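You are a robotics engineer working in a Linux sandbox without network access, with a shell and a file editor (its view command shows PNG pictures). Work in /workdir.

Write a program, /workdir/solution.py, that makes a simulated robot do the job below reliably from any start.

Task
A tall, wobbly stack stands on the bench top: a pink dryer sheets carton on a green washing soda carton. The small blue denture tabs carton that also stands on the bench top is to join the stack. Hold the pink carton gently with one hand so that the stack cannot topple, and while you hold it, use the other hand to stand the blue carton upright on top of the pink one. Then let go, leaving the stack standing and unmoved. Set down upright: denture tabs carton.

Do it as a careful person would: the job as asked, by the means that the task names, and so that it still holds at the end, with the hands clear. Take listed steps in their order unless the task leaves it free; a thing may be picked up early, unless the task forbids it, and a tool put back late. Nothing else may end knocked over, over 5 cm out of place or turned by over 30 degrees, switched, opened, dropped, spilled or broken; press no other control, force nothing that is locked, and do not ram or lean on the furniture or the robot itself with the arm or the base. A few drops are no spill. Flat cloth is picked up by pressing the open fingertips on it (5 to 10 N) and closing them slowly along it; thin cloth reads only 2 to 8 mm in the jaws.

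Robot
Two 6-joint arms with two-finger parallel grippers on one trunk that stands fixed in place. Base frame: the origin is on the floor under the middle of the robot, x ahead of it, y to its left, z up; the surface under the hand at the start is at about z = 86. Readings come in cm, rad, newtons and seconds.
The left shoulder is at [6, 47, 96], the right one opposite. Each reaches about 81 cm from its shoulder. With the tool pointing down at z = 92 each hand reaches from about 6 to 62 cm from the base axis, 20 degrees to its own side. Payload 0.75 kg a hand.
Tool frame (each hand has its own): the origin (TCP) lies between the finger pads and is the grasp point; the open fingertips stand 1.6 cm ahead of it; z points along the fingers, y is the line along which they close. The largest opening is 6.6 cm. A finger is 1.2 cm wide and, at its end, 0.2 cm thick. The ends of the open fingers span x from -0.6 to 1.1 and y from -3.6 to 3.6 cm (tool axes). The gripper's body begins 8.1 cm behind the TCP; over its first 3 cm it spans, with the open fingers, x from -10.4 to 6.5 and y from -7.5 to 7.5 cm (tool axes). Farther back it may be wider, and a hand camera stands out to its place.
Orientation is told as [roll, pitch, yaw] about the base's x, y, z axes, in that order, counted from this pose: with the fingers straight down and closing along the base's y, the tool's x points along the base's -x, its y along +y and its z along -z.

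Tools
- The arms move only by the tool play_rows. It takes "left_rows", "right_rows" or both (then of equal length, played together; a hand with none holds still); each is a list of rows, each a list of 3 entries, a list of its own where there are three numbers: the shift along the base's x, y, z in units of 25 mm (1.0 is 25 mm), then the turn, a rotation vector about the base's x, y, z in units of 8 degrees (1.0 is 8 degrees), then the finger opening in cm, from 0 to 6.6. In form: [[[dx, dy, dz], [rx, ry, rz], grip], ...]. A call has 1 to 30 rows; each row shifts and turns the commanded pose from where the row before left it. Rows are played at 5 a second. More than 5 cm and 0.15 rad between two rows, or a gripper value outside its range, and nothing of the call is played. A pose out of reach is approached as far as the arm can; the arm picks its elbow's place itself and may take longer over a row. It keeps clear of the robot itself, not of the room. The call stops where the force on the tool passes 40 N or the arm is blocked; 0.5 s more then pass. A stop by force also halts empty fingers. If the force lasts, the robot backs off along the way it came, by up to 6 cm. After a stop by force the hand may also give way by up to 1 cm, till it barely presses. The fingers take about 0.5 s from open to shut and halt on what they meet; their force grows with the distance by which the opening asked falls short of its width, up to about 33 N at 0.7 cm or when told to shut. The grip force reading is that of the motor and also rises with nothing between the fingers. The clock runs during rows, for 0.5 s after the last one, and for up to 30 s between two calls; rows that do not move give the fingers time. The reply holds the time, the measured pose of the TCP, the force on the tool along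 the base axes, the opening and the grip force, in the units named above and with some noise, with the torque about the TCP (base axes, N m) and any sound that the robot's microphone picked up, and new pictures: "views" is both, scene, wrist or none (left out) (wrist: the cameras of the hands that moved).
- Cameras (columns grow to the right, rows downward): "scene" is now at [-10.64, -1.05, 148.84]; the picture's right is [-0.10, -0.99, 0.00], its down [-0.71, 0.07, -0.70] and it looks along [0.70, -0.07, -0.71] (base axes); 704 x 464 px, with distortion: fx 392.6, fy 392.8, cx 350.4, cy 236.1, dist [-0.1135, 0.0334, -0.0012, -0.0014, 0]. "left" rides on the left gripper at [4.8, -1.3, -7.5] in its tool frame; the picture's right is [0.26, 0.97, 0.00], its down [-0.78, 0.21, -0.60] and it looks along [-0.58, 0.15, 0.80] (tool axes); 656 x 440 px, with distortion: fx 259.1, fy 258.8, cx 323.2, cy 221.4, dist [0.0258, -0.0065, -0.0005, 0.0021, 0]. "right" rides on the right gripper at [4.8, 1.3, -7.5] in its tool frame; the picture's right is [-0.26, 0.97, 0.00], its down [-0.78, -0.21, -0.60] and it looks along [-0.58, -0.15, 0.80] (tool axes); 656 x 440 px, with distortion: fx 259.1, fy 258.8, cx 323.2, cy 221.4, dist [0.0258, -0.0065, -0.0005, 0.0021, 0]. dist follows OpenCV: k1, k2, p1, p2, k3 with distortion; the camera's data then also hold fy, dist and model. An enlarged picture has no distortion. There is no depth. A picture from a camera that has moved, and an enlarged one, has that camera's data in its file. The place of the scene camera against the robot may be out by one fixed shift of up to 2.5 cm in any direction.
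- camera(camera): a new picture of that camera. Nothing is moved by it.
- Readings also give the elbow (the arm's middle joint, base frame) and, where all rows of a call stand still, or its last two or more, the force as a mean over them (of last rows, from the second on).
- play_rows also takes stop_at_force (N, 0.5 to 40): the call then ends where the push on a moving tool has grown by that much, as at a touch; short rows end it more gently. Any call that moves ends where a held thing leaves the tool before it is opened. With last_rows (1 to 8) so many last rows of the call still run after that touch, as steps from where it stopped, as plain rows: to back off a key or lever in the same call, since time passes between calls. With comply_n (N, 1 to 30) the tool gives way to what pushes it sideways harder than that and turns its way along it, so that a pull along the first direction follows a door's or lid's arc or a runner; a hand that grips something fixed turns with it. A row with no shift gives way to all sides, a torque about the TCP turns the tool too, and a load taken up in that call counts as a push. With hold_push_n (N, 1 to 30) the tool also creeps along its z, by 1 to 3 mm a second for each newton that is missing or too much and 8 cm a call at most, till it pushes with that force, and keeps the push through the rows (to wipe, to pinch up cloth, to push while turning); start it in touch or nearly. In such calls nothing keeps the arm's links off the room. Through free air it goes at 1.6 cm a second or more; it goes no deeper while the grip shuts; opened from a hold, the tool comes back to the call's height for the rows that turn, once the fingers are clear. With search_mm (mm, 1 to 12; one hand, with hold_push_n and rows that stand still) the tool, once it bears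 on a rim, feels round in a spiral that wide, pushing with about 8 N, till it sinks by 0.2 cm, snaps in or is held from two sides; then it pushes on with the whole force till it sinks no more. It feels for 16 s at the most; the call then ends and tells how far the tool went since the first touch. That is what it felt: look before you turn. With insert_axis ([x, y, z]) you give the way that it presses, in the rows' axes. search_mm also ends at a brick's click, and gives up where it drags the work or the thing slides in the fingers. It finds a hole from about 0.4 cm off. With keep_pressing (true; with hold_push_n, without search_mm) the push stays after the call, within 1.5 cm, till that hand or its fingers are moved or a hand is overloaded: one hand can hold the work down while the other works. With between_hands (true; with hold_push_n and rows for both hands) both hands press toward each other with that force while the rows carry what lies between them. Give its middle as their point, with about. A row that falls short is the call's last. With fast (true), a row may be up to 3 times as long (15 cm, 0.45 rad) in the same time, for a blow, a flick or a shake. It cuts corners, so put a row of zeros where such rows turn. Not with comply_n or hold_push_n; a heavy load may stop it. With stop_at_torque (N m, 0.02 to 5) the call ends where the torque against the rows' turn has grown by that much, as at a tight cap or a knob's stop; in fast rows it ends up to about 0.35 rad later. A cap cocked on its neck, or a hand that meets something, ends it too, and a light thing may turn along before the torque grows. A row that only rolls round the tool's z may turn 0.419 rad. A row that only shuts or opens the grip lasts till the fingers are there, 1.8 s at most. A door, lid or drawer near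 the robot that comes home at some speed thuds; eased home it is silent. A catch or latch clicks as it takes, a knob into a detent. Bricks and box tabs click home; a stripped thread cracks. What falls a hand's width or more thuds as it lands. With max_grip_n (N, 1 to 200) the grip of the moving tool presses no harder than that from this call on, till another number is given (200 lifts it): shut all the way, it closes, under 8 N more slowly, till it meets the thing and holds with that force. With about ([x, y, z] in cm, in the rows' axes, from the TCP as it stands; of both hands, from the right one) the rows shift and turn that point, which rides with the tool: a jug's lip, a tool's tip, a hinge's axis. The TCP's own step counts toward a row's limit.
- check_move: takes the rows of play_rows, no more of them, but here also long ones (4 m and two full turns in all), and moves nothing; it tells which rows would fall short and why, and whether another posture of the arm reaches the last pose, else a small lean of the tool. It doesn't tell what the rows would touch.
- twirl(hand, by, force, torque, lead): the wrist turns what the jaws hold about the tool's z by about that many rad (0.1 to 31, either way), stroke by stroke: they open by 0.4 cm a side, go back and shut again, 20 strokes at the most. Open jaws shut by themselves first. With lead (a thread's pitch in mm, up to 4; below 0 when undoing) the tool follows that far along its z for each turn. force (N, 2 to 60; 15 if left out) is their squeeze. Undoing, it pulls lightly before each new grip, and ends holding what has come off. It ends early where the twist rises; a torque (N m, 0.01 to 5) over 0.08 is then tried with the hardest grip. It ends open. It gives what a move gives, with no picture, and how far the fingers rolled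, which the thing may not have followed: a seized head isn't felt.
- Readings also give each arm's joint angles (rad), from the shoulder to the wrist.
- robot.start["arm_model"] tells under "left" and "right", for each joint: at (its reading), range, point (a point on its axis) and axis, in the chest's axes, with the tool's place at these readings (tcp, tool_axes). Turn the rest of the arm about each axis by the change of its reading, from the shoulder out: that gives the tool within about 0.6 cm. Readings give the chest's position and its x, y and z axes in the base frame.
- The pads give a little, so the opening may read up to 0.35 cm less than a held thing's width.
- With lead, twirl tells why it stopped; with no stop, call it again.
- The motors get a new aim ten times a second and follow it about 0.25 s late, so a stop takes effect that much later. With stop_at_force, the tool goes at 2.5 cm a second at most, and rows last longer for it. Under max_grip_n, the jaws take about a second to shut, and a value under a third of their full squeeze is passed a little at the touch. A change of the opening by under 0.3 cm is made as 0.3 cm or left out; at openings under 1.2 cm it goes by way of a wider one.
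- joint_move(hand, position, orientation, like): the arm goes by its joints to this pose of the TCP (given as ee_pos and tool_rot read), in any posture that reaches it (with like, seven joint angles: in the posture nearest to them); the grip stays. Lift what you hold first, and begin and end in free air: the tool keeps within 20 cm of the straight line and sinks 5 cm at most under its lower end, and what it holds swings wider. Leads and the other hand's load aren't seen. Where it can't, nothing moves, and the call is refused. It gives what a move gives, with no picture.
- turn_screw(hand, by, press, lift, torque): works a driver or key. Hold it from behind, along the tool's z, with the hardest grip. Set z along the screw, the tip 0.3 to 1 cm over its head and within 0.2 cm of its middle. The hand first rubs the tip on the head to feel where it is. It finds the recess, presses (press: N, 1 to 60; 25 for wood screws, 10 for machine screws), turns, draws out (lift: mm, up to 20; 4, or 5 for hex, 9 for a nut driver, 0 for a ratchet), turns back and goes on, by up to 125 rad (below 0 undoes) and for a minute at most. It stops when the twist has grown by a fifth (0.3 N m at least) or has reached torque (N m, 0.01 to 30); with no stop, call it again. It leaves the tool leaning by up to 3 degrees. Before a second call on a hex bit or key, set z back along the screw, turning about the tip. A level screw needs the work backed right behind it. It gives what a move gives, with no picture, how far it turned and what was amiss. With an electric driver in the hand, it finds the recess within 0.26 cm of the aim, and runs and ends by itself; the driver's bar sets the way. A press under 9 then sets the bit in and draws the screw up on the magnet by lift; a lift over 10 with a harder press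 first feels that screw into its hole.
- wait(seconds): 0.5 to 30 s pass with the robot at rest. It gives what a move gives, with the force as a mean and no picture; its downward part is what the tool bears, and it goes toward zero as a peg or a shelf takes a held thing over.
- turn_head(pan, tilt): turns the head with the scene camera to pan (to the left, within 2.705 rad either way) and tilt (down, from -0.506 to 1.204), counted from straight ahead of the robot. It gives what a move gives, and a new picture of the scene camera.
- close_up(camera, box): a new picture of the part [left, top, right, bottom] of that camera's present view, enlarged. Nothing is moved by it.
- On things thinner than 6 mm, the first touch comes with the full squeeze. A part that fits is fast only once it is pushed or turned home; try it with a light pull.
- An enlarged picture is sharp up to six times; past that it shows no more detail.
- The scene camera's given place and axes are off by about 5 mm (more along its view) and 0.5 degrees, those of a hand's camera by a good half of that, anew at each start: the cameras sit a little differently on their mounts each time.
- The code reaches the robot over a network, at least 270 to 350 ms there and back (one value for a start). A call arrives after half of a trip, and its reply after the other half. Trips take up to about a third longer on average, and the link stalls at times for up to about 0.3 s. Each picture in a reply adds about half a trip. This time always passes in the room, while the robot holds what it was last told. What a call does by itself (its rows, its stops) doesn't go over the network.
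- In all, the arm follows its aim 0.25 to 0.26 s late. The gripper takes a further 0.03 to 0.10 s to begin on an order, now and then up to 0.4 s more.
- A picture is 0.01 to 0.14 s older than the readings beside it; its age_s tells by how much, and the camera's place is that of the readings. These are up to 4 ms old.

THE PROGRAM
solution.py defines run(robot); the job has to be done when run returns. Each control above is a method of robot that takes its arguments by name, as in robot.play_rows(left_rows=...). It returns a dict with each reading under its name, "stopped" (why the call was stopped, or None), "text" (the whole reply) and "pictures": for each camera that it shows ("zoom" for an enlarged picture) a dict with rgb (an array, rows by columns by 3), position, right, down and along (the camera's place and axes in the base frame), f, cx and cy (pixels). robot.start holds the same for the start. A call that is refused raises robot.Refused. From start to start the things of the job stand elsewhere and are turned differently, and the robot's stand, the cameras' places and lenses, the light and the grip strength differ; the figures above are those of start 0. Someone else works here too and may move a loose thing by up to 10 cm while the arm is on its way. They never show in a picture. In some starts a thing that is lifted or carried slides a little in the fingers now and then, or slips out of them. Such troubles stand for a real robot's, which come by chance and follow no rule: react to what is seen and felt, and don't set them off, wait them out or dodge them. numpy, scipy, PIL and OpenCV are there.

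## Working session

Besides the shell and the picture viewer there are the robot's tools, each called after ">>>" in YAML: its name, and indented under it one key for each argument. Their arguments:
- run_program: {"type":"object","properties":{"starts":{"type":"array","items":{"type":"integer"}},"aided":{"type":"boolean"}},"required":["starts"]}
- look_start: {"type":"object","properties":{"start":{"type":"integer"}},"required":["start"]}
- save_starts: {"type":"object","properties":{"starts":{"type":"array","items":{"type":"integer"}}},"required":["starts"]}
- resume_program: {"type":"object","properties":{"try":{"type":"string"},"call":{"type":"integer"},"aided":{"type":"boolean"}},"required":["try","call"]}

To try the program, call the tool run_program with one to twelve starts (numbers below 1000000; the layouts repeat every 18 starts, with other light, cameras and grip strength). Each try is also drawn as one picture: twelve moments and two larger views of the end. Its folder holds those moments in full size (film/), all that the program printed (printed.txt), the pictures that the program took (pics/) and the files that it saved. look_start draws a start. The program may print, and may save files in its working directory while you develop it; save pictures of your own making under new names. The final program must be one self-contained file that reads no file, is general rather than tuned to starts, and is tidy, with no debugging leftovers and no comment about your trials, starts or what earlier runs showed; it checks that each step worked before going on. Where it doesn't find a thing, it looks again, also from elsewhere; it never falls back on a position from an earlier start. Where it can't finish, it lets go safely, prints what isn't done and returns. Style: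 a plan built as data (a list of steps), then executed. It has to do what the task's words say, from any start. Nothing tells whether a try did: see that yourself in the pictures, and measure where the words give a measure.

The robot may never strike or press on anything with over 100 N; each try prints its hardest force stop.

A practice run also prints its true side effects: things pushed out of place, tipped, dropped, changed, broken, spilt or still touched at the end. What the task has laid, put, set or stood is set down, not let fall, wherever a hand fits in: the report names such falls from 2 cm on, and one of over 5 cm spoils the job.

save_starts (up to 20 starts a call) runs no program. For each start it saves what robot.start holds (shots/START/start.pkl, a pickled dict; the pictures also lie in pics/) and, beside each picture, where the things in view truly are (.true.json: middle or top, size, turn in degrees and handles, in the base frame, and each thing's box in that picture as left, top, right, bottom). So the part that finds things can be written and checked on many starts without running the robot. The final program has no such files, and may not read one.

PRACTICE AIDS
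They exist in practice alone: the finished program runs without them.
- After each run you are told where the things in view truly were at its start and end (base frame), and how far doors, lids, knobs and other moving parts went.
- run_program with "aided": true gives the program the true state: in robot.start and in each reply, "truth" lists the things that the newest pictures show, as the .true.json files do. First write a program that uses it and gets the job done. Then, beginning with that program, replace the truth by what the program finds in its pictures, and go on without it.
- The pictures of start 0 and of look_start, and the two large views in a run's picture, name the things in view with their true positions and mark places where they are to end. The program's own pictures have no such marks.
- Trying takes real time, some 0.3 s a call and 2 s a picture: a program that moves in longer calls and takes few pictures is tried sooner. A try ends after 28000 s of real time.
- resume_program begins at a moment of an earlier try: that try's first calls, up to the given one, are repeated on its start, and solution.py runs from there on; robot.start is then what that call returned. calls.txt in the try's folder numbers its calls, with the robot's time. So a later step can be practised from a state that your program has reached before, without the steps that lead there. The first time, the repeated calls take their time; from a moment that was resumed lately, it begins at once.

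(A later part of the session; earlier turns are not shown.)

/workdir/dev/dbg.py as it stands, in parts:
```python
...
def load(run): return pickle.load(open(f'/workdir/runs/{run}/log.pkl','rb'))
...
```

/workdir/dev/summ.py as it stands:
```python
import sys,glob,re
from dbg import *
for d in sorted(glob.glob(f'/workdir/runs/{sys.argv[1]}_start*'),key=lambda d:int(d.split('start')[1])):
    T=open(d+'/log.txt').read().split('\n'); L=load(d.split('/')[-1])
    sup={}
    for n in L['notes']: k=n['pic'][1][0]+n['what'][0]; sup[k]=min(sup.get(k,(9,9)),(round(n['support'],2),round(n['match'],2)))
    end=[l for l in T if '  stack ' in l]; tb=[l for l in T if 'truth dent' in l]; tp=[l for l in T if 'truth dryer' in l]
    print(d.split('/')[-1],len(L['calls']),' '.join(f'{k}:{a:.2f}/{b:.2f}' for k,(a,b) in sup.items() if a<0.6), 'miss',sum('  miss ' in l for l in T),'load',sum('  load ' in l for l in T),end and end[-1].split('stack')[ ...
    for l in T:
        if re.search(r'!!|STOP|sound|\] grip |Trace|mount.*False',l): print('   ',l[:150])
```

>>> run_program:
  starts: [44,46,52,41,42,45]
  aided: true

```text
start 44: the program ran to its end; ended at 203 s after 56 calls; force stops 0; side effects: toiletry tipped; heated roller was pushed out of place; heated roller was pushed out of place; toiletry was dropped, not set down; picture: runs/019_start44/film.png
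truly, at the start (base frame, cm): dryer sheets box middle [41.0, 5.0, 108.5], turned -90.0 degrees; denture tabs box middle [44.3, -13.2, 91.2], turned -154.0 degrees; hair colour box middle [35.0, 30.0, 91.2], turned -90.0 degrees; toothbrush head middle [58.8, -53.0, 104.9], turned -90.0 degrees; ultraviolet steriliser box start button middle [52.8, 45.9, 91.2], slid to -0.0 (shut 0.0, open 0.3); electric toothbrush power button middle [57.4, -53.0, 96.5], slid to -0.0 (shut 0.0, open 0.3); ultraviolet steriliser box lid middle [54.9, 59.0, 91.7], turned to -0.0 degrees (shut 0.0, open 100.0); electric toothbrush middle [59.0, -53.0, 93.5], turned -90.0 degrees; ultraviolet steriliser box middle [55.0, 56.6, 88.5], turned -90.0 degrees; brush washer pad middle [57.0, 33.0, 89.3], turned to 0.0 degrees (shut 0.0, open 360.0); brush washer middle [57.0, 31.5, 89.8], turned -90.0 degrees; bench jug middle [57.5, -25.0, 93.2], turned 0.0 degrees; brush washer switch middle [55.8, 26.1, 89.3], slid to 0.0 (shut 0.0, open 1.8); rechargeable battery middle [51.9, -70.0, 86.7], turned -94.0 degrees; rechargeable battery middle [55.9, -70.0, 86.7], turned -89.0 degrees
truly, at the end (base frame, cm): dryer sheets box middle [41.0, 5.0, 108.5], turned -90.0 degrees; denture tabs box middle [55.8, -5.4, 88.2], turned 111.0 degrees; hair colour box middle [35.0, 30.0, 91.2], turned -90.0 degrees; toothbrush head middle [58.8, -53.0, 104.9], turned -90.0 degrees; ultraviolet steriliser box start button middle [52.8, 45.9, 91.2], slid to -0.0 (shut 0.0, open 0.3); electric toothbrush power button middle [57.4, -53.0, 96.5], slid to -0.0 (shut 0.0, open 0.3); ultraviolet steriliser box lid middle [54.9, 59.0, 91.7], turned to -0.0 degrees (shut 0.0, open 100.0); electric toothbrush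 middle [59.0, -53.0, 93.5], turned -90.0 degrees; ultraviolet steriliser box middle [55.0, 56.6, 88.5], turned -90.0 degrees; brush washer pad middle [57.0, 33.0, 89.3], turned to 0.0 degrees (shut 0.0, open 360.0); bench jug middle [57.5, -25.0, 93.2], turned 0.0 degrees; brush washer middle [57.0, 31.5, 89.8], turned -90.0 degrees; brush washer switch middle [55.8, 26.1, 89.3], slid to 0.0 (shut 0.0, open 1.8); rechargeable battery middle [51.9, -70.0, 86.7], turned -94.0 degrees
truly, parts that move: ultraviolet steriliser box start button slides from 0 (shut) to 3 (open) mm: -0 at the start, -0 to -0 on the way, -0 at the end; electric toothbrush power button slides from 0 (shut) to 3 (open) mm: -0 at the start, -0 to -0 on the way, -0 at the end; ultraviolet steriliser box lid turns from 0 (shut) to 100 (open) degrees: -0 at the start, -0 to -0 on the way, -0 at the end; brush washer pad turns from 0 (shut) to 360 (open) degrees: 0 at the start, 0 to 0 on the way, 0 at the end; brush washer switch slides from 0 (shut) to 18 (open) mm: 0 at the start, 0 to 0 on the way, 0 at the end; bench third top drawer slides from 0 (shut) to 400 (open) mm: 0 at the start, 0 to 0 on the way, 0 at the end; roller heater switch slides from 0 (shut) to 18 (open) mm: 0 at the start, 0 to 0 on the way, 0 at the end; wax warmer dial turns from 0 (shut) to 180 (open) degrees: 0 at the start, 0 to 0 on the way, 0 at the end
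Could not bring the blue carton to the stack: dropped from [ 46. -14. 112.].
Could not raise the blue carton if it lies flat: no hand has room to take the blue carton.
Could not raise the blue carton if it lies flat: no hand has room to take the blue carton.
Could not raise the blue carton if it lies flat: no hand has room to take the blue carton.
Could not raise the blue carton if it lies flat: no hand has room to take the blue carton.
Could not raise the blue carton if it lies flat: no hand has room to take the blue carton.
Could not raise the blue carton if it lies flat: no hand has room to take the blue carton.
Could not raise the blue carton if it lies flat: no hand has room to take the blue carton.
Not done: find the blue carton, raise the blue carton if it lies flat, get a clear way to grip the blue carton, hold the pink carton, pick up the blue carton, bring the blue carton to the stack, line the blue carton up over the pink one, stand the blue carton on the pink one, let go of the blue carton, check that the blue carton stands, let go of the pink carton, draw both hands clear, check that the stack stands unmoved.
calls 56 time 198.5

start 46: the program ran to its end; ended at 298 s after 105 calls; force stops 0; side effects: none; picture: runs/019_start46/film.png
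truly, at the start (base frame, cm): dryer sheets box middle [41.0, 5.0, 108.5], turned -90.0 degrees; denture tabs box middle [30.9, -21.2, 91.2], turned 74.0 degrees; hair colour box middle [35.0, 30.0, 91.2], turned -90.0 degrees; toothbrush head middle [58.8, -53.0, 104.9], turned -90.0 degrees; ultraviolet steriliser box start button middle [52.8, 45.9, 91.2], slid to -0.0 (shut 0.0, open 0.3); electric toothbrush power button middle [57.4, -53.0, 96.5], slid to -0.0 (shut 0.0, open 0.3); ultraviolet steriliser box lid middle [54.9, 59.0, 91.7], turned to -0.0 degrees (shut 0.0, open 100.0); electric toothbrush middle [59.0, -53.0, 93.5], turned -90.0 degrees; ultraviolet steriliser box middle [55.0, 56.6, 88.5], turned -90.0 degrees; brush washer pad middle [57.0, 33.0, 89.3], turned to 0.0 degrees (shut 0.0, open 360.0); bench jug middle [57.5, -25.0, 93.2], turned 0.0 degrees; brush washer middle [57.0, 31.5, 89.8], turned -90.0 degrees; brush washer switch middle [55.8, 26.1, 89.3], slid to 0.0 (shut 0.0, open 1.8); rechargeable battery middle [51.9, -70.0, 86.7], turned -94.0 degrees
truly, at the end (base frame, cm): dryer sheets box middle [40.9, 5.1, 108.5], turned -91.0 degrees; denture tabs box middle [40.3, 4.9, 121.2], turned 91.0 degrees; hair colour box middle [35.0, 30.0, 91.2], turned -90.0 degrees; toothbrush head middle [58.8, -53.0, 104.9], turned -90.0 degrees; ultraviolet steriliser box start button middle [52.8, 45.9, 91.2], slid to -0.0 (shut 0.0, open 0.3); electric toothbrush power button middle [57.4, -53.0, 96.5], slid to -0.0 (shut 0.0, open 0.3); ultraviolet steriliser box lid middle [54.9, 59.0, 91.7], turned to -0.0 degrees (shut 0.0, open 100.0); electric toothbrush middle [59.0, -53.0, 93.5], turned -90.0 degrees; ultraviolet steriliser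 box middle [55.0, 56.6, 88.5], turned -90.0 degrees; brush washer pad middle [57.0, 33.0, 89.3], turned to 0.0 degrees (shut 0.0, open 360.0); brush washer middle [57.0, 31.5, 89.8], turned -90.0 degrees; bench jug middle [57.5, -25.0, 93.2], turned 0.0 degrees; brush washer switch middle [55.8, 26.1, 89.3], slid to 0.0 (shut 0.0, open 1.8); rechargeable battery middle [51.9, -70.0, 86.7], turned -94.0 degrees
truly, parts that move: ultraviolet steriliser box start button slides from 0 (shut) to 3 (open) mm: -0 at the start, -0 to -0 on the way, -0 at the end; electric toothbrush power button slides from 0 (shut) to 3 (open) mm: -0 at the start, -0 to -0 on the way, -0 at the end; ultraviolet steriliser box lid turns from 0 (shut) to 100 (open) degrees: -0 at the start, -0 to -0 on the way, -0 at the end; brush washer pad turns from 0 (shut) to 360 (open) degrees: 0 at the start, 0 to 0 on the way, 0 at the end; brush washer switch slides from 0 (shut) to 18 (open) mm: 0 at the start, 0 to 0 on the way, 0 at the end; wax warmer dial turns from 0 (shut) to 180 (open) degrees: 0 at the start, 0 to 0 on the way, 0 at the end; bench third top drawer slides from 0 (shut) to 400 (open) mm: 0 at the start, 0 to 0 on the way, 0 at the end; roller heater switch slides from 0 (shut) to 18 (open) mm: 0 at the start, 0 to 0 on the way, 0 at the end
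Could not bring the blue carton to the stack: dropped from [ 32. -17. 107.].
Done: the blue carton stands on the stack, and both hands are clear.
calls 105 time 297.1

start 52: the program ran to its end; ended at 330 s after 107 calls; force stops 0; side effects: none; picture: runs/019_start52/film.png
truly, at the start (base frame, cm): dryer sheets box middle [41.0, 5.0, 108.5], turned -90.0 degrees; denture tabs box middle [35.8, -7.3, 91.2], turned 74.0 degrees; hair colour box middle [35.0, 30.0, 91.2], turned -90.0 degrees; toothbrush head middle [58.8, -53.0, 104.9], turned -90.0 degrees; ultraviolet steriliser box start button middle [52.8, 45.9, 91.2], slid to -0.0 (shut 0.0, open 0.3); electric toothbrush power button middle [57.4, -53.0, 96.5], slid to -0.0 (shut 0.0, open 0.3); ultraviolet steriliser box lid middle [54.9, 59.0, 91.7], turned to -0.0 degrees (shut 0.0, open 100.0); electric toothbrush middle [59.0, -53.0, 93.5], turned -90.0 degrees; ultraviolet steriliser box middle [55.0, 56.6, 88.5], turned -90.0 degrees; brush washer pad middle [57.0, 33.0, 89.3], turned to 0.0 degrees (shut 0.0, open 360.0); brush washer middle [57.0, 31.5, 89.8], turned -90.0 degrees; bench jug middle [57.5, -25.0, 93.2], turned 0.0 degrees; brush washer switch middle [55.8, 26.1, 89.3], slid to 0.0 (shut 0.0, open 1.8); rechargeable battery middle [51.9, -70.0, 86.7], turned -94.0 degrees
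truly, at the end (base frame, cm): dryer sheets box middle [41.0, 5.4, 108.5], turned -91.0 degrees; denture tabs box middle [40.6, 5.2, 121.2], turned 90.0 degrees; hair colour box middle [35.0, 30.0, 91.2], turned -90.0 degrees; toothbrush head middle [58.8, -53.0, 104.9], turned -90.0 degrees; ultraviolet steriliser box start button middle [52.8, 45.9, 91.2], slid to -0.0 (shut 0.0, open 0.3); electric toothbrush power button middle [57.4, -53.0, 96.5], slid to -0.0 (shut 0.0, open 0.3); ultraviolet steriliser box lid middle [54.9, 59.0, 91.7], turned to -0.0 degrees (shut 0.0, open 100.0); electric toothbrush middle [59.0, -53.0, 93.5], turned -90.0 degrees; ultraviolet steriliser box middle [55.0, 56.6, 88.5], turned -90.0 degrees; brush washer pad middle [57.0, 33.0, 89.3], turned to 0.0 degrees (shut 0.0, open 360.0); brush washer middle [57.0, 31.5, 89.8], turned -90.0 degrees; bench jug middle [57.5, -25.0, 93.2], turned 0.0 degrees; brush washer switch middle [55.8, 26.1, 89.3], slid to 0.0 (shut 0.0, open 1.8); rechargeable battery middle [51.9, -70.0, 86.7], turned -94.0 degrees
truly, parts that move: ultraviolet steriliser box start button slides from 0 (shut) to 3 (open) mm: -0 at the start, -0 to -0 on the way, -0 at the end; electric toothbrush power button slides from 0 (shut) to 3 (open) mm: -0 at the start, -0 to -0 on the way, -0 at the end; ultraviolet steriliser box lid turns from 0 (shut) to 100 (open) degrees: -0 at the start, -0 to -0 on the way, -0 at the end; brush washer pad turns from 0 (shut) to 360 (open) degrees: 0 at the start, 0 to 0 on the way, 0 at the end; brush washer switch slides from 0 (shut) to 18 (open) mm: 0 at the start, 0 to 0 on the way, 0 at the end; bench third top drawer slides from 0 (shut) to 400 (open) mm: 0 at the start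, 0 to 0 on the way, 0 at the end; wax warmer dial turns from 0 (shut) to 180 (open) degrees: 0 at the start, 0 to 0 on the way, 0 at the end; straightener arm turns from 0 (shut) to 9 (open) degrees: 9 at the start, 9 to 9 on the way, 9 at the end
Could not bring the blue carton to the stack: dropped from [ 35. -18. 119.].
Done: the blue carton stands on the stack, and both hands are clear.
calls 107 time 329.5

start 41: the program ran to its end; ended at 458 s after 151 calls; force stops 0; side effects: none; picture: runs/019_start41/film.png
truly, at the start (base frame, cm): dryer sheets box middle [41.0, 5.0, 108.5], turned -90.0 degrees; denture tabs box middle [28.6, -24.2, 91.2], turned 0.0 degrees; hair colour box middle [35.0, 30.0, 91.2], turned -90.0 degrees; toothbrush head middle [58.8, -53.0, 104.9], turned -90.0 degrees; ultraviolet steriliser box start button middle [52.8, 45.9, 91.2], slid to -0.0 (shut 0.0, open 0.3); electric toothbrush power button middle [57.4, -53.0, 96.5], slid to -0.0 (shut 0.0, open 0.3); ultraviolet steriliser box lid middle [54.9, 59.0, 91.7], turned to -0.0 degrees (shut 0.0, open 100.0); electric toothbrush middle [59.0, -53.0, 93.5], turned -90.0 degrees; ultraviolet steriliser box middle [55.0, 56.6, 88.5], turned -90.0 degrees; brush washer pad middle [57.0, 33.0, 89.3], turned to 0.0 degrees (shut 0.0, open 360.0); brush washer middle [57.0, 31.5, 89.8], turned -90.0 degrees; bench jug middle [57.5, -25.0, 93.2], turned 0.0 degrees; brush washer switch middle [55.8, 26.1, 89.3], slid to 0.0 (shut 0.0, open 1.8); rechargeable battery middle [51.9, -70.0, 86.7], turned -94.0 degrees
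truly, at the end (base frame, cm): dryer sheets box middle [41.0, 5.2, 108.5], turned -90.0 degrees; denture tabs box middle [40.6, 5.2, 121.2], turned 91.0 degrees; hair colour box middle [35.0, 30.0, 91.2], turned -90.0 degrees; toothbrush head middle [58.8, -53.0, 104.9], turned -90.0 degrees; ultraviolet steriliser box start button middle [52.8, 45.9, 91.2], slid to -0.0 (shut 0.0, open 0.3); electric toothbrush power button middle [57.4, -53.0, 96.5], slid to -0.0 (shut 0.0, open 0.3); ultraviolet steriliser box lid middle [54.9, 59.0, 91.7], turned to -0.0 degrees (shut 0.0, open 100.0); electric toothbrush middle [59.0, -53.0, 93.5], turned -90.0 degrees; ultraviolet steriliser box middle [55.0, 56.6, 88.5], turned -90.0 degrees; brush washer pad middle [57.0, 33.0, 89.3], turned to 0.0 degrees (shut 0.0, open 360.0); brush washer middle [57.0, 31.5, 89.8], turned -90.0 degrees; bench jug middle [57.5, -25.0, 93.2], turned 0.0 degrees; brush washer switch middle [55.8, 26.1, 89.3], slid to 0.0 (shut 0.0, open 1.8); rechargeable battery middle [51.9, -70.0, 86.7], turned -94.0 degrees
truly, parts that move: ultraviolet steriliser box start button slides from 0 (shut) to 3 (open) mm: -0 at the start, -0 to -0 on the way, -0 at the end; electric toothbrush power button slides from 0 (shut) to 3 (open) mm: -0 at the start, -0 to -0 on the way, -0 at the end; ultraviolet steriliser box lid turns from 0 (shut) to 100 (open) degrees: -0 at the start, -0 to -0 on the way, -0 at the end; brush washer pad turns from 0 (shut) to 360 (open) degrees: 0 at the start, 0 to 0 on the way, 0 at the end; brush washer switch slides from 0 (shut) to 18 (open) mm: 0 at the start, 0 to 0 on the way, 0 at the end; wax warmer dial turns from 0 (shut) to 180 (open) degrees: 0 at the start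, 0 to 0 on the way, 0 at the end; bench third top drawer slides from 0 (shut) to 400 (open) mm: 0 at the start, 0 to 0 on the way, 0 at the end; roller heater switch slides from 0 (shut) to 18 (open) mm: 0 at the start, 0 to 0 on the way, 0 at the end
Could not bring the blue carton to the stack: dropped from [ 29. -23. 120.].
Done: the blue carton stands on the stack, and both hands are clear.
calls 151 time 456.9

start 42: the program ran to its end; ended at 142 s after 55 calls; force stops 0; side effects: toiletry tipped; toiletry is still touched; toiletry was dropped, not set down; picture: runs/019_start42/film.png
truly, at the start (base frame, cm): dryer sheets box middle [41.0, 5.0, 108.5], turned -90.0 degrees; denture tabs box middle [35.4, -8.8, 91.2], turned 47.0 degrees; hair colour box middle [35.0, 30.0, 91.2], turned -90.0 degrees; toothbrush head middle [58.8, -53.0, 104.9], turned -90.0 degrees; ultraviolet steriliser box start button middle [52.8, 45.9, 91.2], slid to -0.0 (shut 0.0, open 0.3); electric toothbrush power button middle [57.4, -53.0, 96.5], slid to -0.0 (shut 0.0, open 0.3); ultraviolet steriliser box lid middle [54.9, 59.0, 91.7], turned to -0.0 degrees (shut 0.0, open 100.0); electric toothbrush middle [59.0, -53.0, 93.5], turned -90.0 degrees; ultraviolet steriliser box middle [55.0, 56.6, 88.5], turned -90.0 degrees; brush washer pad middle [57.0, 33.0, 89.3], turned to 0.0 degrees (shut 0.0, open 360.0); brush washer middle [57.0, 31.5, 89.8], turned -90.0 degrees; bench jug middle [57.5, -25.0, 93.2], turned 0.0 degrees; brush washer switch middle [55.8, 26.1, 89.3], slid to 0.0 (shut 0.0, open 1.8); rechargeable battery middle [51.9, -70.0, 86.7], turned -94.0 degrees
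truly, at the end (base frame, cm): dryer sheets box middle [41.1, 5.0, 108.5], turned -90.0 degrees; denture tabs box middle [14.7, -8.7, 85.5], turned 94.0 degrees; hair colour box middle [35.0, 30.0, 91.2], turned -90.0 degrees; ultraviolet steriliser box start button middle [52.8, 45.9, 91.2], slid to -0.0 (shut 0.0, open 0.3); ultraviolet steriliser box lid middle [54.9, 59.0, 91.7], turned to -0.0 degrees (shut 0.0, open 100.0); ultraviolet steriliser box middle [55.0, 56.6, 88.5], turned -90.0 degrees; brush washer pad middle [57.0, 33.0, 89.3], turned to 0.0 degrees (shut 0.0, open 360.0); brush washer middle [57.0, 31.5, 89.8], turned -90.0 degrees; brush washer switch middle [55.8, 26.1, 89.3], slid to 0.0 (shut 0.0, open 1.8); bench light switch middle [9.0, -88.6, 115.0], turned to 14.0 degrees (shut 0.0, open 14.0)
truly, parts that move: ultraviolet steriliser box start button slides from 0 (shut) to 3 (open) mm: -0 at the start, -0 to -0 on the way, -0 at the end; electric toothbrush power button slides from 0 (shut) to 3 (open) mm: -0 at the start, -0 to -0 on the way, -0 at the end; ultraviolet steriliser box lid turns from 0 (shut) to 100 (open) degrees: -0 at the start, -0 to -0 on the way, -0 at the end; brush washer pad turns from 0 (shut) to 360 (open) degrees: 0 at the start, 0 to 0 on the way, 0 at the end; brush washer switch slides from 0 (shut) to 18 (open) mm: 0 at the start, 0 to 0 on the way, 0 at the end; bench third top drawer slides from 0 (shut) to 400 (open) mm: 0 at the start, 0 to 0 on the way, 0 at the end; wax warmer lid turns from 0 (shut) to 105 (open) degrees: -0 at the start, -0 to -0 on the way, -0 at the end; bench light switch turns from 0 (shut) to 14 (open) degrees: 14 at the start, 14 to 14 on the way, 14 at the end
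Could not bring the blue carton to the stack: dropped from [ 27. -12. 107.].
Could not find the blue carton: the right arm did not come into its posture.
Could not find the blue carton: the right arm did not come into its posture.
Could not find the blue carton: the right arm did not come into its posture.
Could not find the blue carton: the right arm did not come into its posture.
Could not find the blue carton: the right arm did not come into its posture.
Could not find the blue carton: the right arm did not come into its posture.
Could not find the blue carton: the right arm did not come into its posture.
Could not withdraw the right hand: the right arm did not come into its posture.
Could not withdraw the right hand: the right arm did not come into its posture.
Could not withdraw the right hand: the right arm did not come into its posture.
Not done: find the blue carton, raise the blue carton if it lies flat, get a clear way to grip the blue carton, hold the pink carton, pick up the blue carton, bring the blue carton to the stack, line the blue carton up over the pink one, stand the blue carton on the pink one, let go of the blue carton, check that the blue carton stands, let go of the pink carton, draw both hands clear, check that the stack stands unmoved.
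calls 55 time 141.9

start 45: the program ran to its end; ended at 229 s after 85 calls; force stops 0; side effects: none; picture: runs/019_start45/film.png
truly, at the start (base frame, cm): dryer sheets box middle [41.0, 5.0, 108.5], turned -90.0 degrees; denture tabs box middle [33.0, -7.0, 91.2], turned -15.0 degrees; hair colour box middle [35.0, 30.0, 91.2], turned -90.0 degrees; toothbrush head middle [58.8, -53.0, 104.9], turned -90.0 degrees; ultraviolet steriliser box start button middle [52.8, 45.9, 91.2], slid to -0.0 (shut 0.0, open 0.3); electric toothbrush power button middle [57.4, -53.0, 96.5], slid to -0.0 (shut 0.0, open 0.3); ultraviolet steriliser box lid middle [54.9, 59.0, 91.7], turned to -0.0 degrees (shut 0.0, open 100.0); electric toothbrush middle [59.0, -53.0, 93.5], turned -90.0 degrees; ultraviolet steriliser box middle [55.0, 56.6, 88.5], turned -90.0 degrees; brush washer pad middle [57.0, 33.0, 89.3], turned to 0.0 degrees (shut 0.0, open 360.0); brush washer middle [57.0, 31.5, 89.8], turned -90.0 degrees; bench jug middle [57.5, -25.0, 93.2], turned 0.0 degrees; brush washer switch middle [55.8, 26.1, 89.3], slid to 0.0 (shut 0.0, open 1.8); rechargeable battery middle [51.9, -70.0, 86.7], turned -94.0 degrees
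truly, at the end (base frame, cm): dryer sheets box middle [41.1, 5.1, 108.5], turned -91.0 degrees; denture tabs box middle [40.7, 4.9, 121.2], turned -94.0 degrees; hair colour box middle [35.0, 30.0, 91.2], turned -90.0 degrees; toothbrush head middle [58.8, -53.0, 104.9], turned -90.0 degrees; ultraviolet steriliser box start button middle [52.8, 45.9, 91.2], slid to -0.0 (shut 0.0, open 0.3); electric toothbrush power button middle [57.4, -53.0, 96.5], slid to -0.0 (shut 0.0, open 0.3); ultraviolet steriliser box lid middle [54.9, 59.0, 91.7], turned to -0.0 degrees (shut 0.0, open 100.0); electric toothbrush middle [59.0, -53.0, 93.5], turned -90.0 degrees; ultraviolet steriliser box middle [55.0, 56.6, 88.5], turned -90.0 degrees; brush washer pad middle [57.0, 33.0, 89.3], turned to 0.0 degrees (shut 0.0, open 360.0); brush washer middle [57.0, 31.5, 89.8], turned -90.0 degrees; bench jug middle [57.5, -25.0, 93.2], turned 0.0 degrees; brush washer switch middle [55.8, 26.1, 89.3], slid to 0.0 (shut 0.0, open 1.8); rechargeable battery middle [51.9, -70.0, 86.7], turned -94.0 degrees
truly, parts that move: ultraviolet steriliser box start button slides from 0 (shut) to 3 (open) mm: -0 at the start, -0 to -0 on the way, -0 at the end; electric toothbrush power button slides from 0 (shut) to 3 (open) mm: -0 at the start, -0 to -0 on the way, -0 at the end; ultraviolet steriliser box lid turns from 0 (shut) to 100 (open) degrees: -0 at the start, -0 to -0 on the way, -0 at the end; brush washer pad turns from 0 (shut) to 360 (open) degrees: 0 at the start, 0 to 0 on the way, 0 at the end; brush washer switch slides from 0 (shut) to 18 (open) mm: 0 at the start, 0 to 0 on the way, 0 at the end; wax warmer dial turns from 0 (shut) to 180 (open) degrees: 0 at the start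, 0 to 0 on the way, 0 at the end; bench third top drawer slides from 0 (shut) to 400 (open) mm: 0 at the start, 0 to 0 on the way, 0 at the end; wax warmer lid turns from 0 (shut) to 105 (open) degrees: -0 at the start, -0 to -0 on the way, -0 at the end
Could not bring the blue carton to the stack: dropped from [ 26.  -5. 116.].
Done: the blue carton stands on the stack, and both hands are clear.
calls 85 time 228.7
```

```bash
cd /workdir/dev; python3 summ.py 019 | cut -c1-170 | grep -v "no hand has room\|did not come" ; python3 - <<'E'
import pickle,numpy as np
np.set_printoptions(precision=2,suppress=True,linewidth=200)
L=pickle.load(open('/workdir/runs/019_start42/log.pkl','rb'))
for k,(n,kw,r) in enumerate(L['calls']):
    if 26<k<42 and 'right_ee_pos' in r: print(k,n,len(kw.get('right_rows',[])),r.get('right_ee_pos'),r['right_joint angles'],r['time_s'],r['text'][:150].split('\n')[0])
E
```

```text
019_start41 151 zb:0.20/0.58 rp:0.59/0.86 miss 29 load 4  [-0.45 -0.01 12.75] tilt 0.9  ([40.6, 5.2, 121.2], 91.0, 0)  ([41.0, 5.2, 108.5], -90.0, 0)
    [7] grip right az -0 dip 14 at [-1.   0.   1.5] bend 1 leeway 0.0 to False
    [32] !! dropped from [ 29. -23. 120.]
    [38] grip stroke right way [-0.29 -0.96 -0.  ] z [ 0.64 -0.33 -0.69] -> [ 0.85  0.37 -0.37] by [-2.4 -8.1  0.9] bend -1
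    [59] grip stroke right way [-0.28 -0.96 -0.  ] z [ 0.2  -0.25 -0.95] -> [ 0.47  0.72 -0.51] by [-2.3 -8.2  0.9] bend 1
    [89] grip right az -46 dip -15 at [-1.   0.  -0.3] bend 1 leeway 0.0 to (array([ 40., -20.,  90.]), -134)
    [114] grip right az -135 dip 14 at [-1.   0.   1.5] bend 1 leeway 0.0 to False
019_start42 55  miss 11 load 0 []  ([14.7, -8.7, 85.5], 94.0, 90)  ([41.1, 5.0, 108.5], -90.0, 0)
    [7] grip right az 47 dip 10 at [-1.   0.   2.4] bend -1 leeway 0.0 to False
    [31] !! dropped from [ 27. -12. 107.]
019_start44 56  miss 12 load 0 []  ([55.8, -5.4, 88.2], 111.0, 90)  ([41.0, 5.0, 108.5], -90.0, 0)
    [5] grip right az 26 dip 14 at [-1.   0.   1.5] bend 1 leeway 0.0 to False
    [31] !! dropped from [ 46. -14. 112.]
019_start45 85 zp:0.58/0.94 zb:0.30/0.39 miss 16 load 5  [-0.2  -0.11 12.75] tilt 0.1  ([40.7, 4.9, 121.2], -94.0, 0)  ([41.1, 5.1, 108.5], -91.0, 0)
    [6] grip right az -15 dip 14 at [-1.   0.   1.5] bend 1 leeway 0.0 to False
    [29] !! dropped from [ 26.  -5. 116.]
    [35] grip right az 173 dip 14 at [-1.   0.   1.5] bend 1 leeway 0.0 to False
019_start46 105 zb:0.51/0.84 miss 19 load 4  [-0.6  -0.24 12.75] tilt 1.3  ([40.3, 4.9, 121.2], 91.0, 0)  ([40.9, 5.1, 108.5], -91.0, 0)
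    [6] grip right az 75 dip 14 at [-1.   0.   1.5] bend 1 leeway 0.0 to False
    [30] !! dropped from [ 32. -17. 107.]
    [38] grip right az 111 dip -15 at [-1.   0.  -0.3] bend 1 leeway 0.0 to (array([ 38., -18.,  90.]), -134)
    [67] grip right az -134 dip 14 at [-1.   0.   1.5] bend 1 leeway 0.0 to False
019_start52 107 zb:0.40/0.81 miss 22 load 4  [-0.48 -0.31 12.75] tilt 0.4  ([40.6, 5.2, 121.2], 90.0, 0)  ([41.0, 5.4, 108.5], -91.0, 0)
    [6] grip right az 74 dip 14 at [-1.   0.   1.5] bend 1 leeway 0.0 to False
    [30] !! dropped from [ 35. -18. 119.]
    [35] grip stroke right way [0.9  0.43 0.  ] z [ 0.17  0.08 -0.98] -> [ 0.17  0.08 -0.98] by [  4.2 -19.6   0. ] bend 1
    [52] grip stroke right way [-0.9  -0.44 -0.  ] z [-0.17 -0.08 -0.98] -> [ 0.76  0.38 -0.53] by [-7.5 -3.7  1. ] bend 1
    [70] grip right az 114 dip 14 at [-1.   0.   1.5] bend 1 leeway 0.0 to False
27 play_rows 9 [35.96, -10.25, 96.67] [0.96, 0.141, 0.0, 2.36, 0.262, -0.737, -0.161] 74.7 time_s: 74.7
28 play_rows 24 [27.52, -13.21, 106.04] [0.911, -0.318, 0.0, 2.524, -0.375, -0.538, 0.438] 81.0 time_s: 81.0
29 play_rows 10 [27.53, -13.26, 106.09] [0.901, -0.337, 0.0, 2.503, -0.476, -0.468, 0.738] 83.8 time_s: 83.8
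30 play_rows 8 [27.52, -13.23, 106.14] [0.899, -0.337, 0.0, 2.501, -0.48, -0.468, 0.742] 86.5 time_s: 86.5
31 play_rows 10 [25.47, -17.92, 108.26] [0.822, -0.578, 0.0, 2.599, -0.787, -0.4, 1.04] 89.4 time_s: 89.4
32 play_rows 10 [23.34, -22.4, 110.85] [0.7, -0.84, 0.0, 2.627, -1.466, -0.396, 1.728] 92.3 time_s: 92.3
33 play_rows 30 [34.29, -28.38, 115.39] [0.569, -0.733, 0.0, 2.447, -1.107, -0.026, 1.321] 95.2 time_s: 95.2
34 play_rows 4 [34.34, -28.43, 115.41] [0.571, -0.733, 0.0, 2.443, -1.098, -0.017, 1.319] 96.3 time_s: 96.3
35 play_rows 30 [38.88, -12.72, 115.37] [0.686, 0.38, 0.0, 2.03, -0.3, -1.82, -0.052] 100.1 time_s: 100.1
36 play_rows 6 [37.46, -11.59, 115.28] [0.768, 0.372, 0.0, 2.056, -0.187, -1.819, 0.031] 102.2 time_s: 102.2
37 play_rows 30 [37.23, -11.35, 115.75] [0.77, 0.372, 0.0, 2.042, -0.201, -1.822, 0.03] 103.2 time_s: 103.2
38 play_rows 30 [19.09, -45.43, 116.37] [-0.274, -1.1, 0.0, 2.068, 0.257, 1.538, -0.042] 109.9 time_s: 109.9
39 play_rows 2 [19.1, -45.3, 116.21] [-0.18, -1.1, 0.0, 2.073, 0.202, 1.522, 0.026] 111.4 time_s: 111.4
40 play_rows 17 [14.26, -44.82, 116.4] [-0.033, -1.429, 0.0, 2.196, 0.126, 1.415, 0.216] 112.9 time_s: 112.9
41 play_rows 23 [13.97, -44.78, 116.44] [-0.04, -1.45, 0.0, 2.201, 0.129, 1.41, 0.216] 114.0 time_s: 114.0
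```

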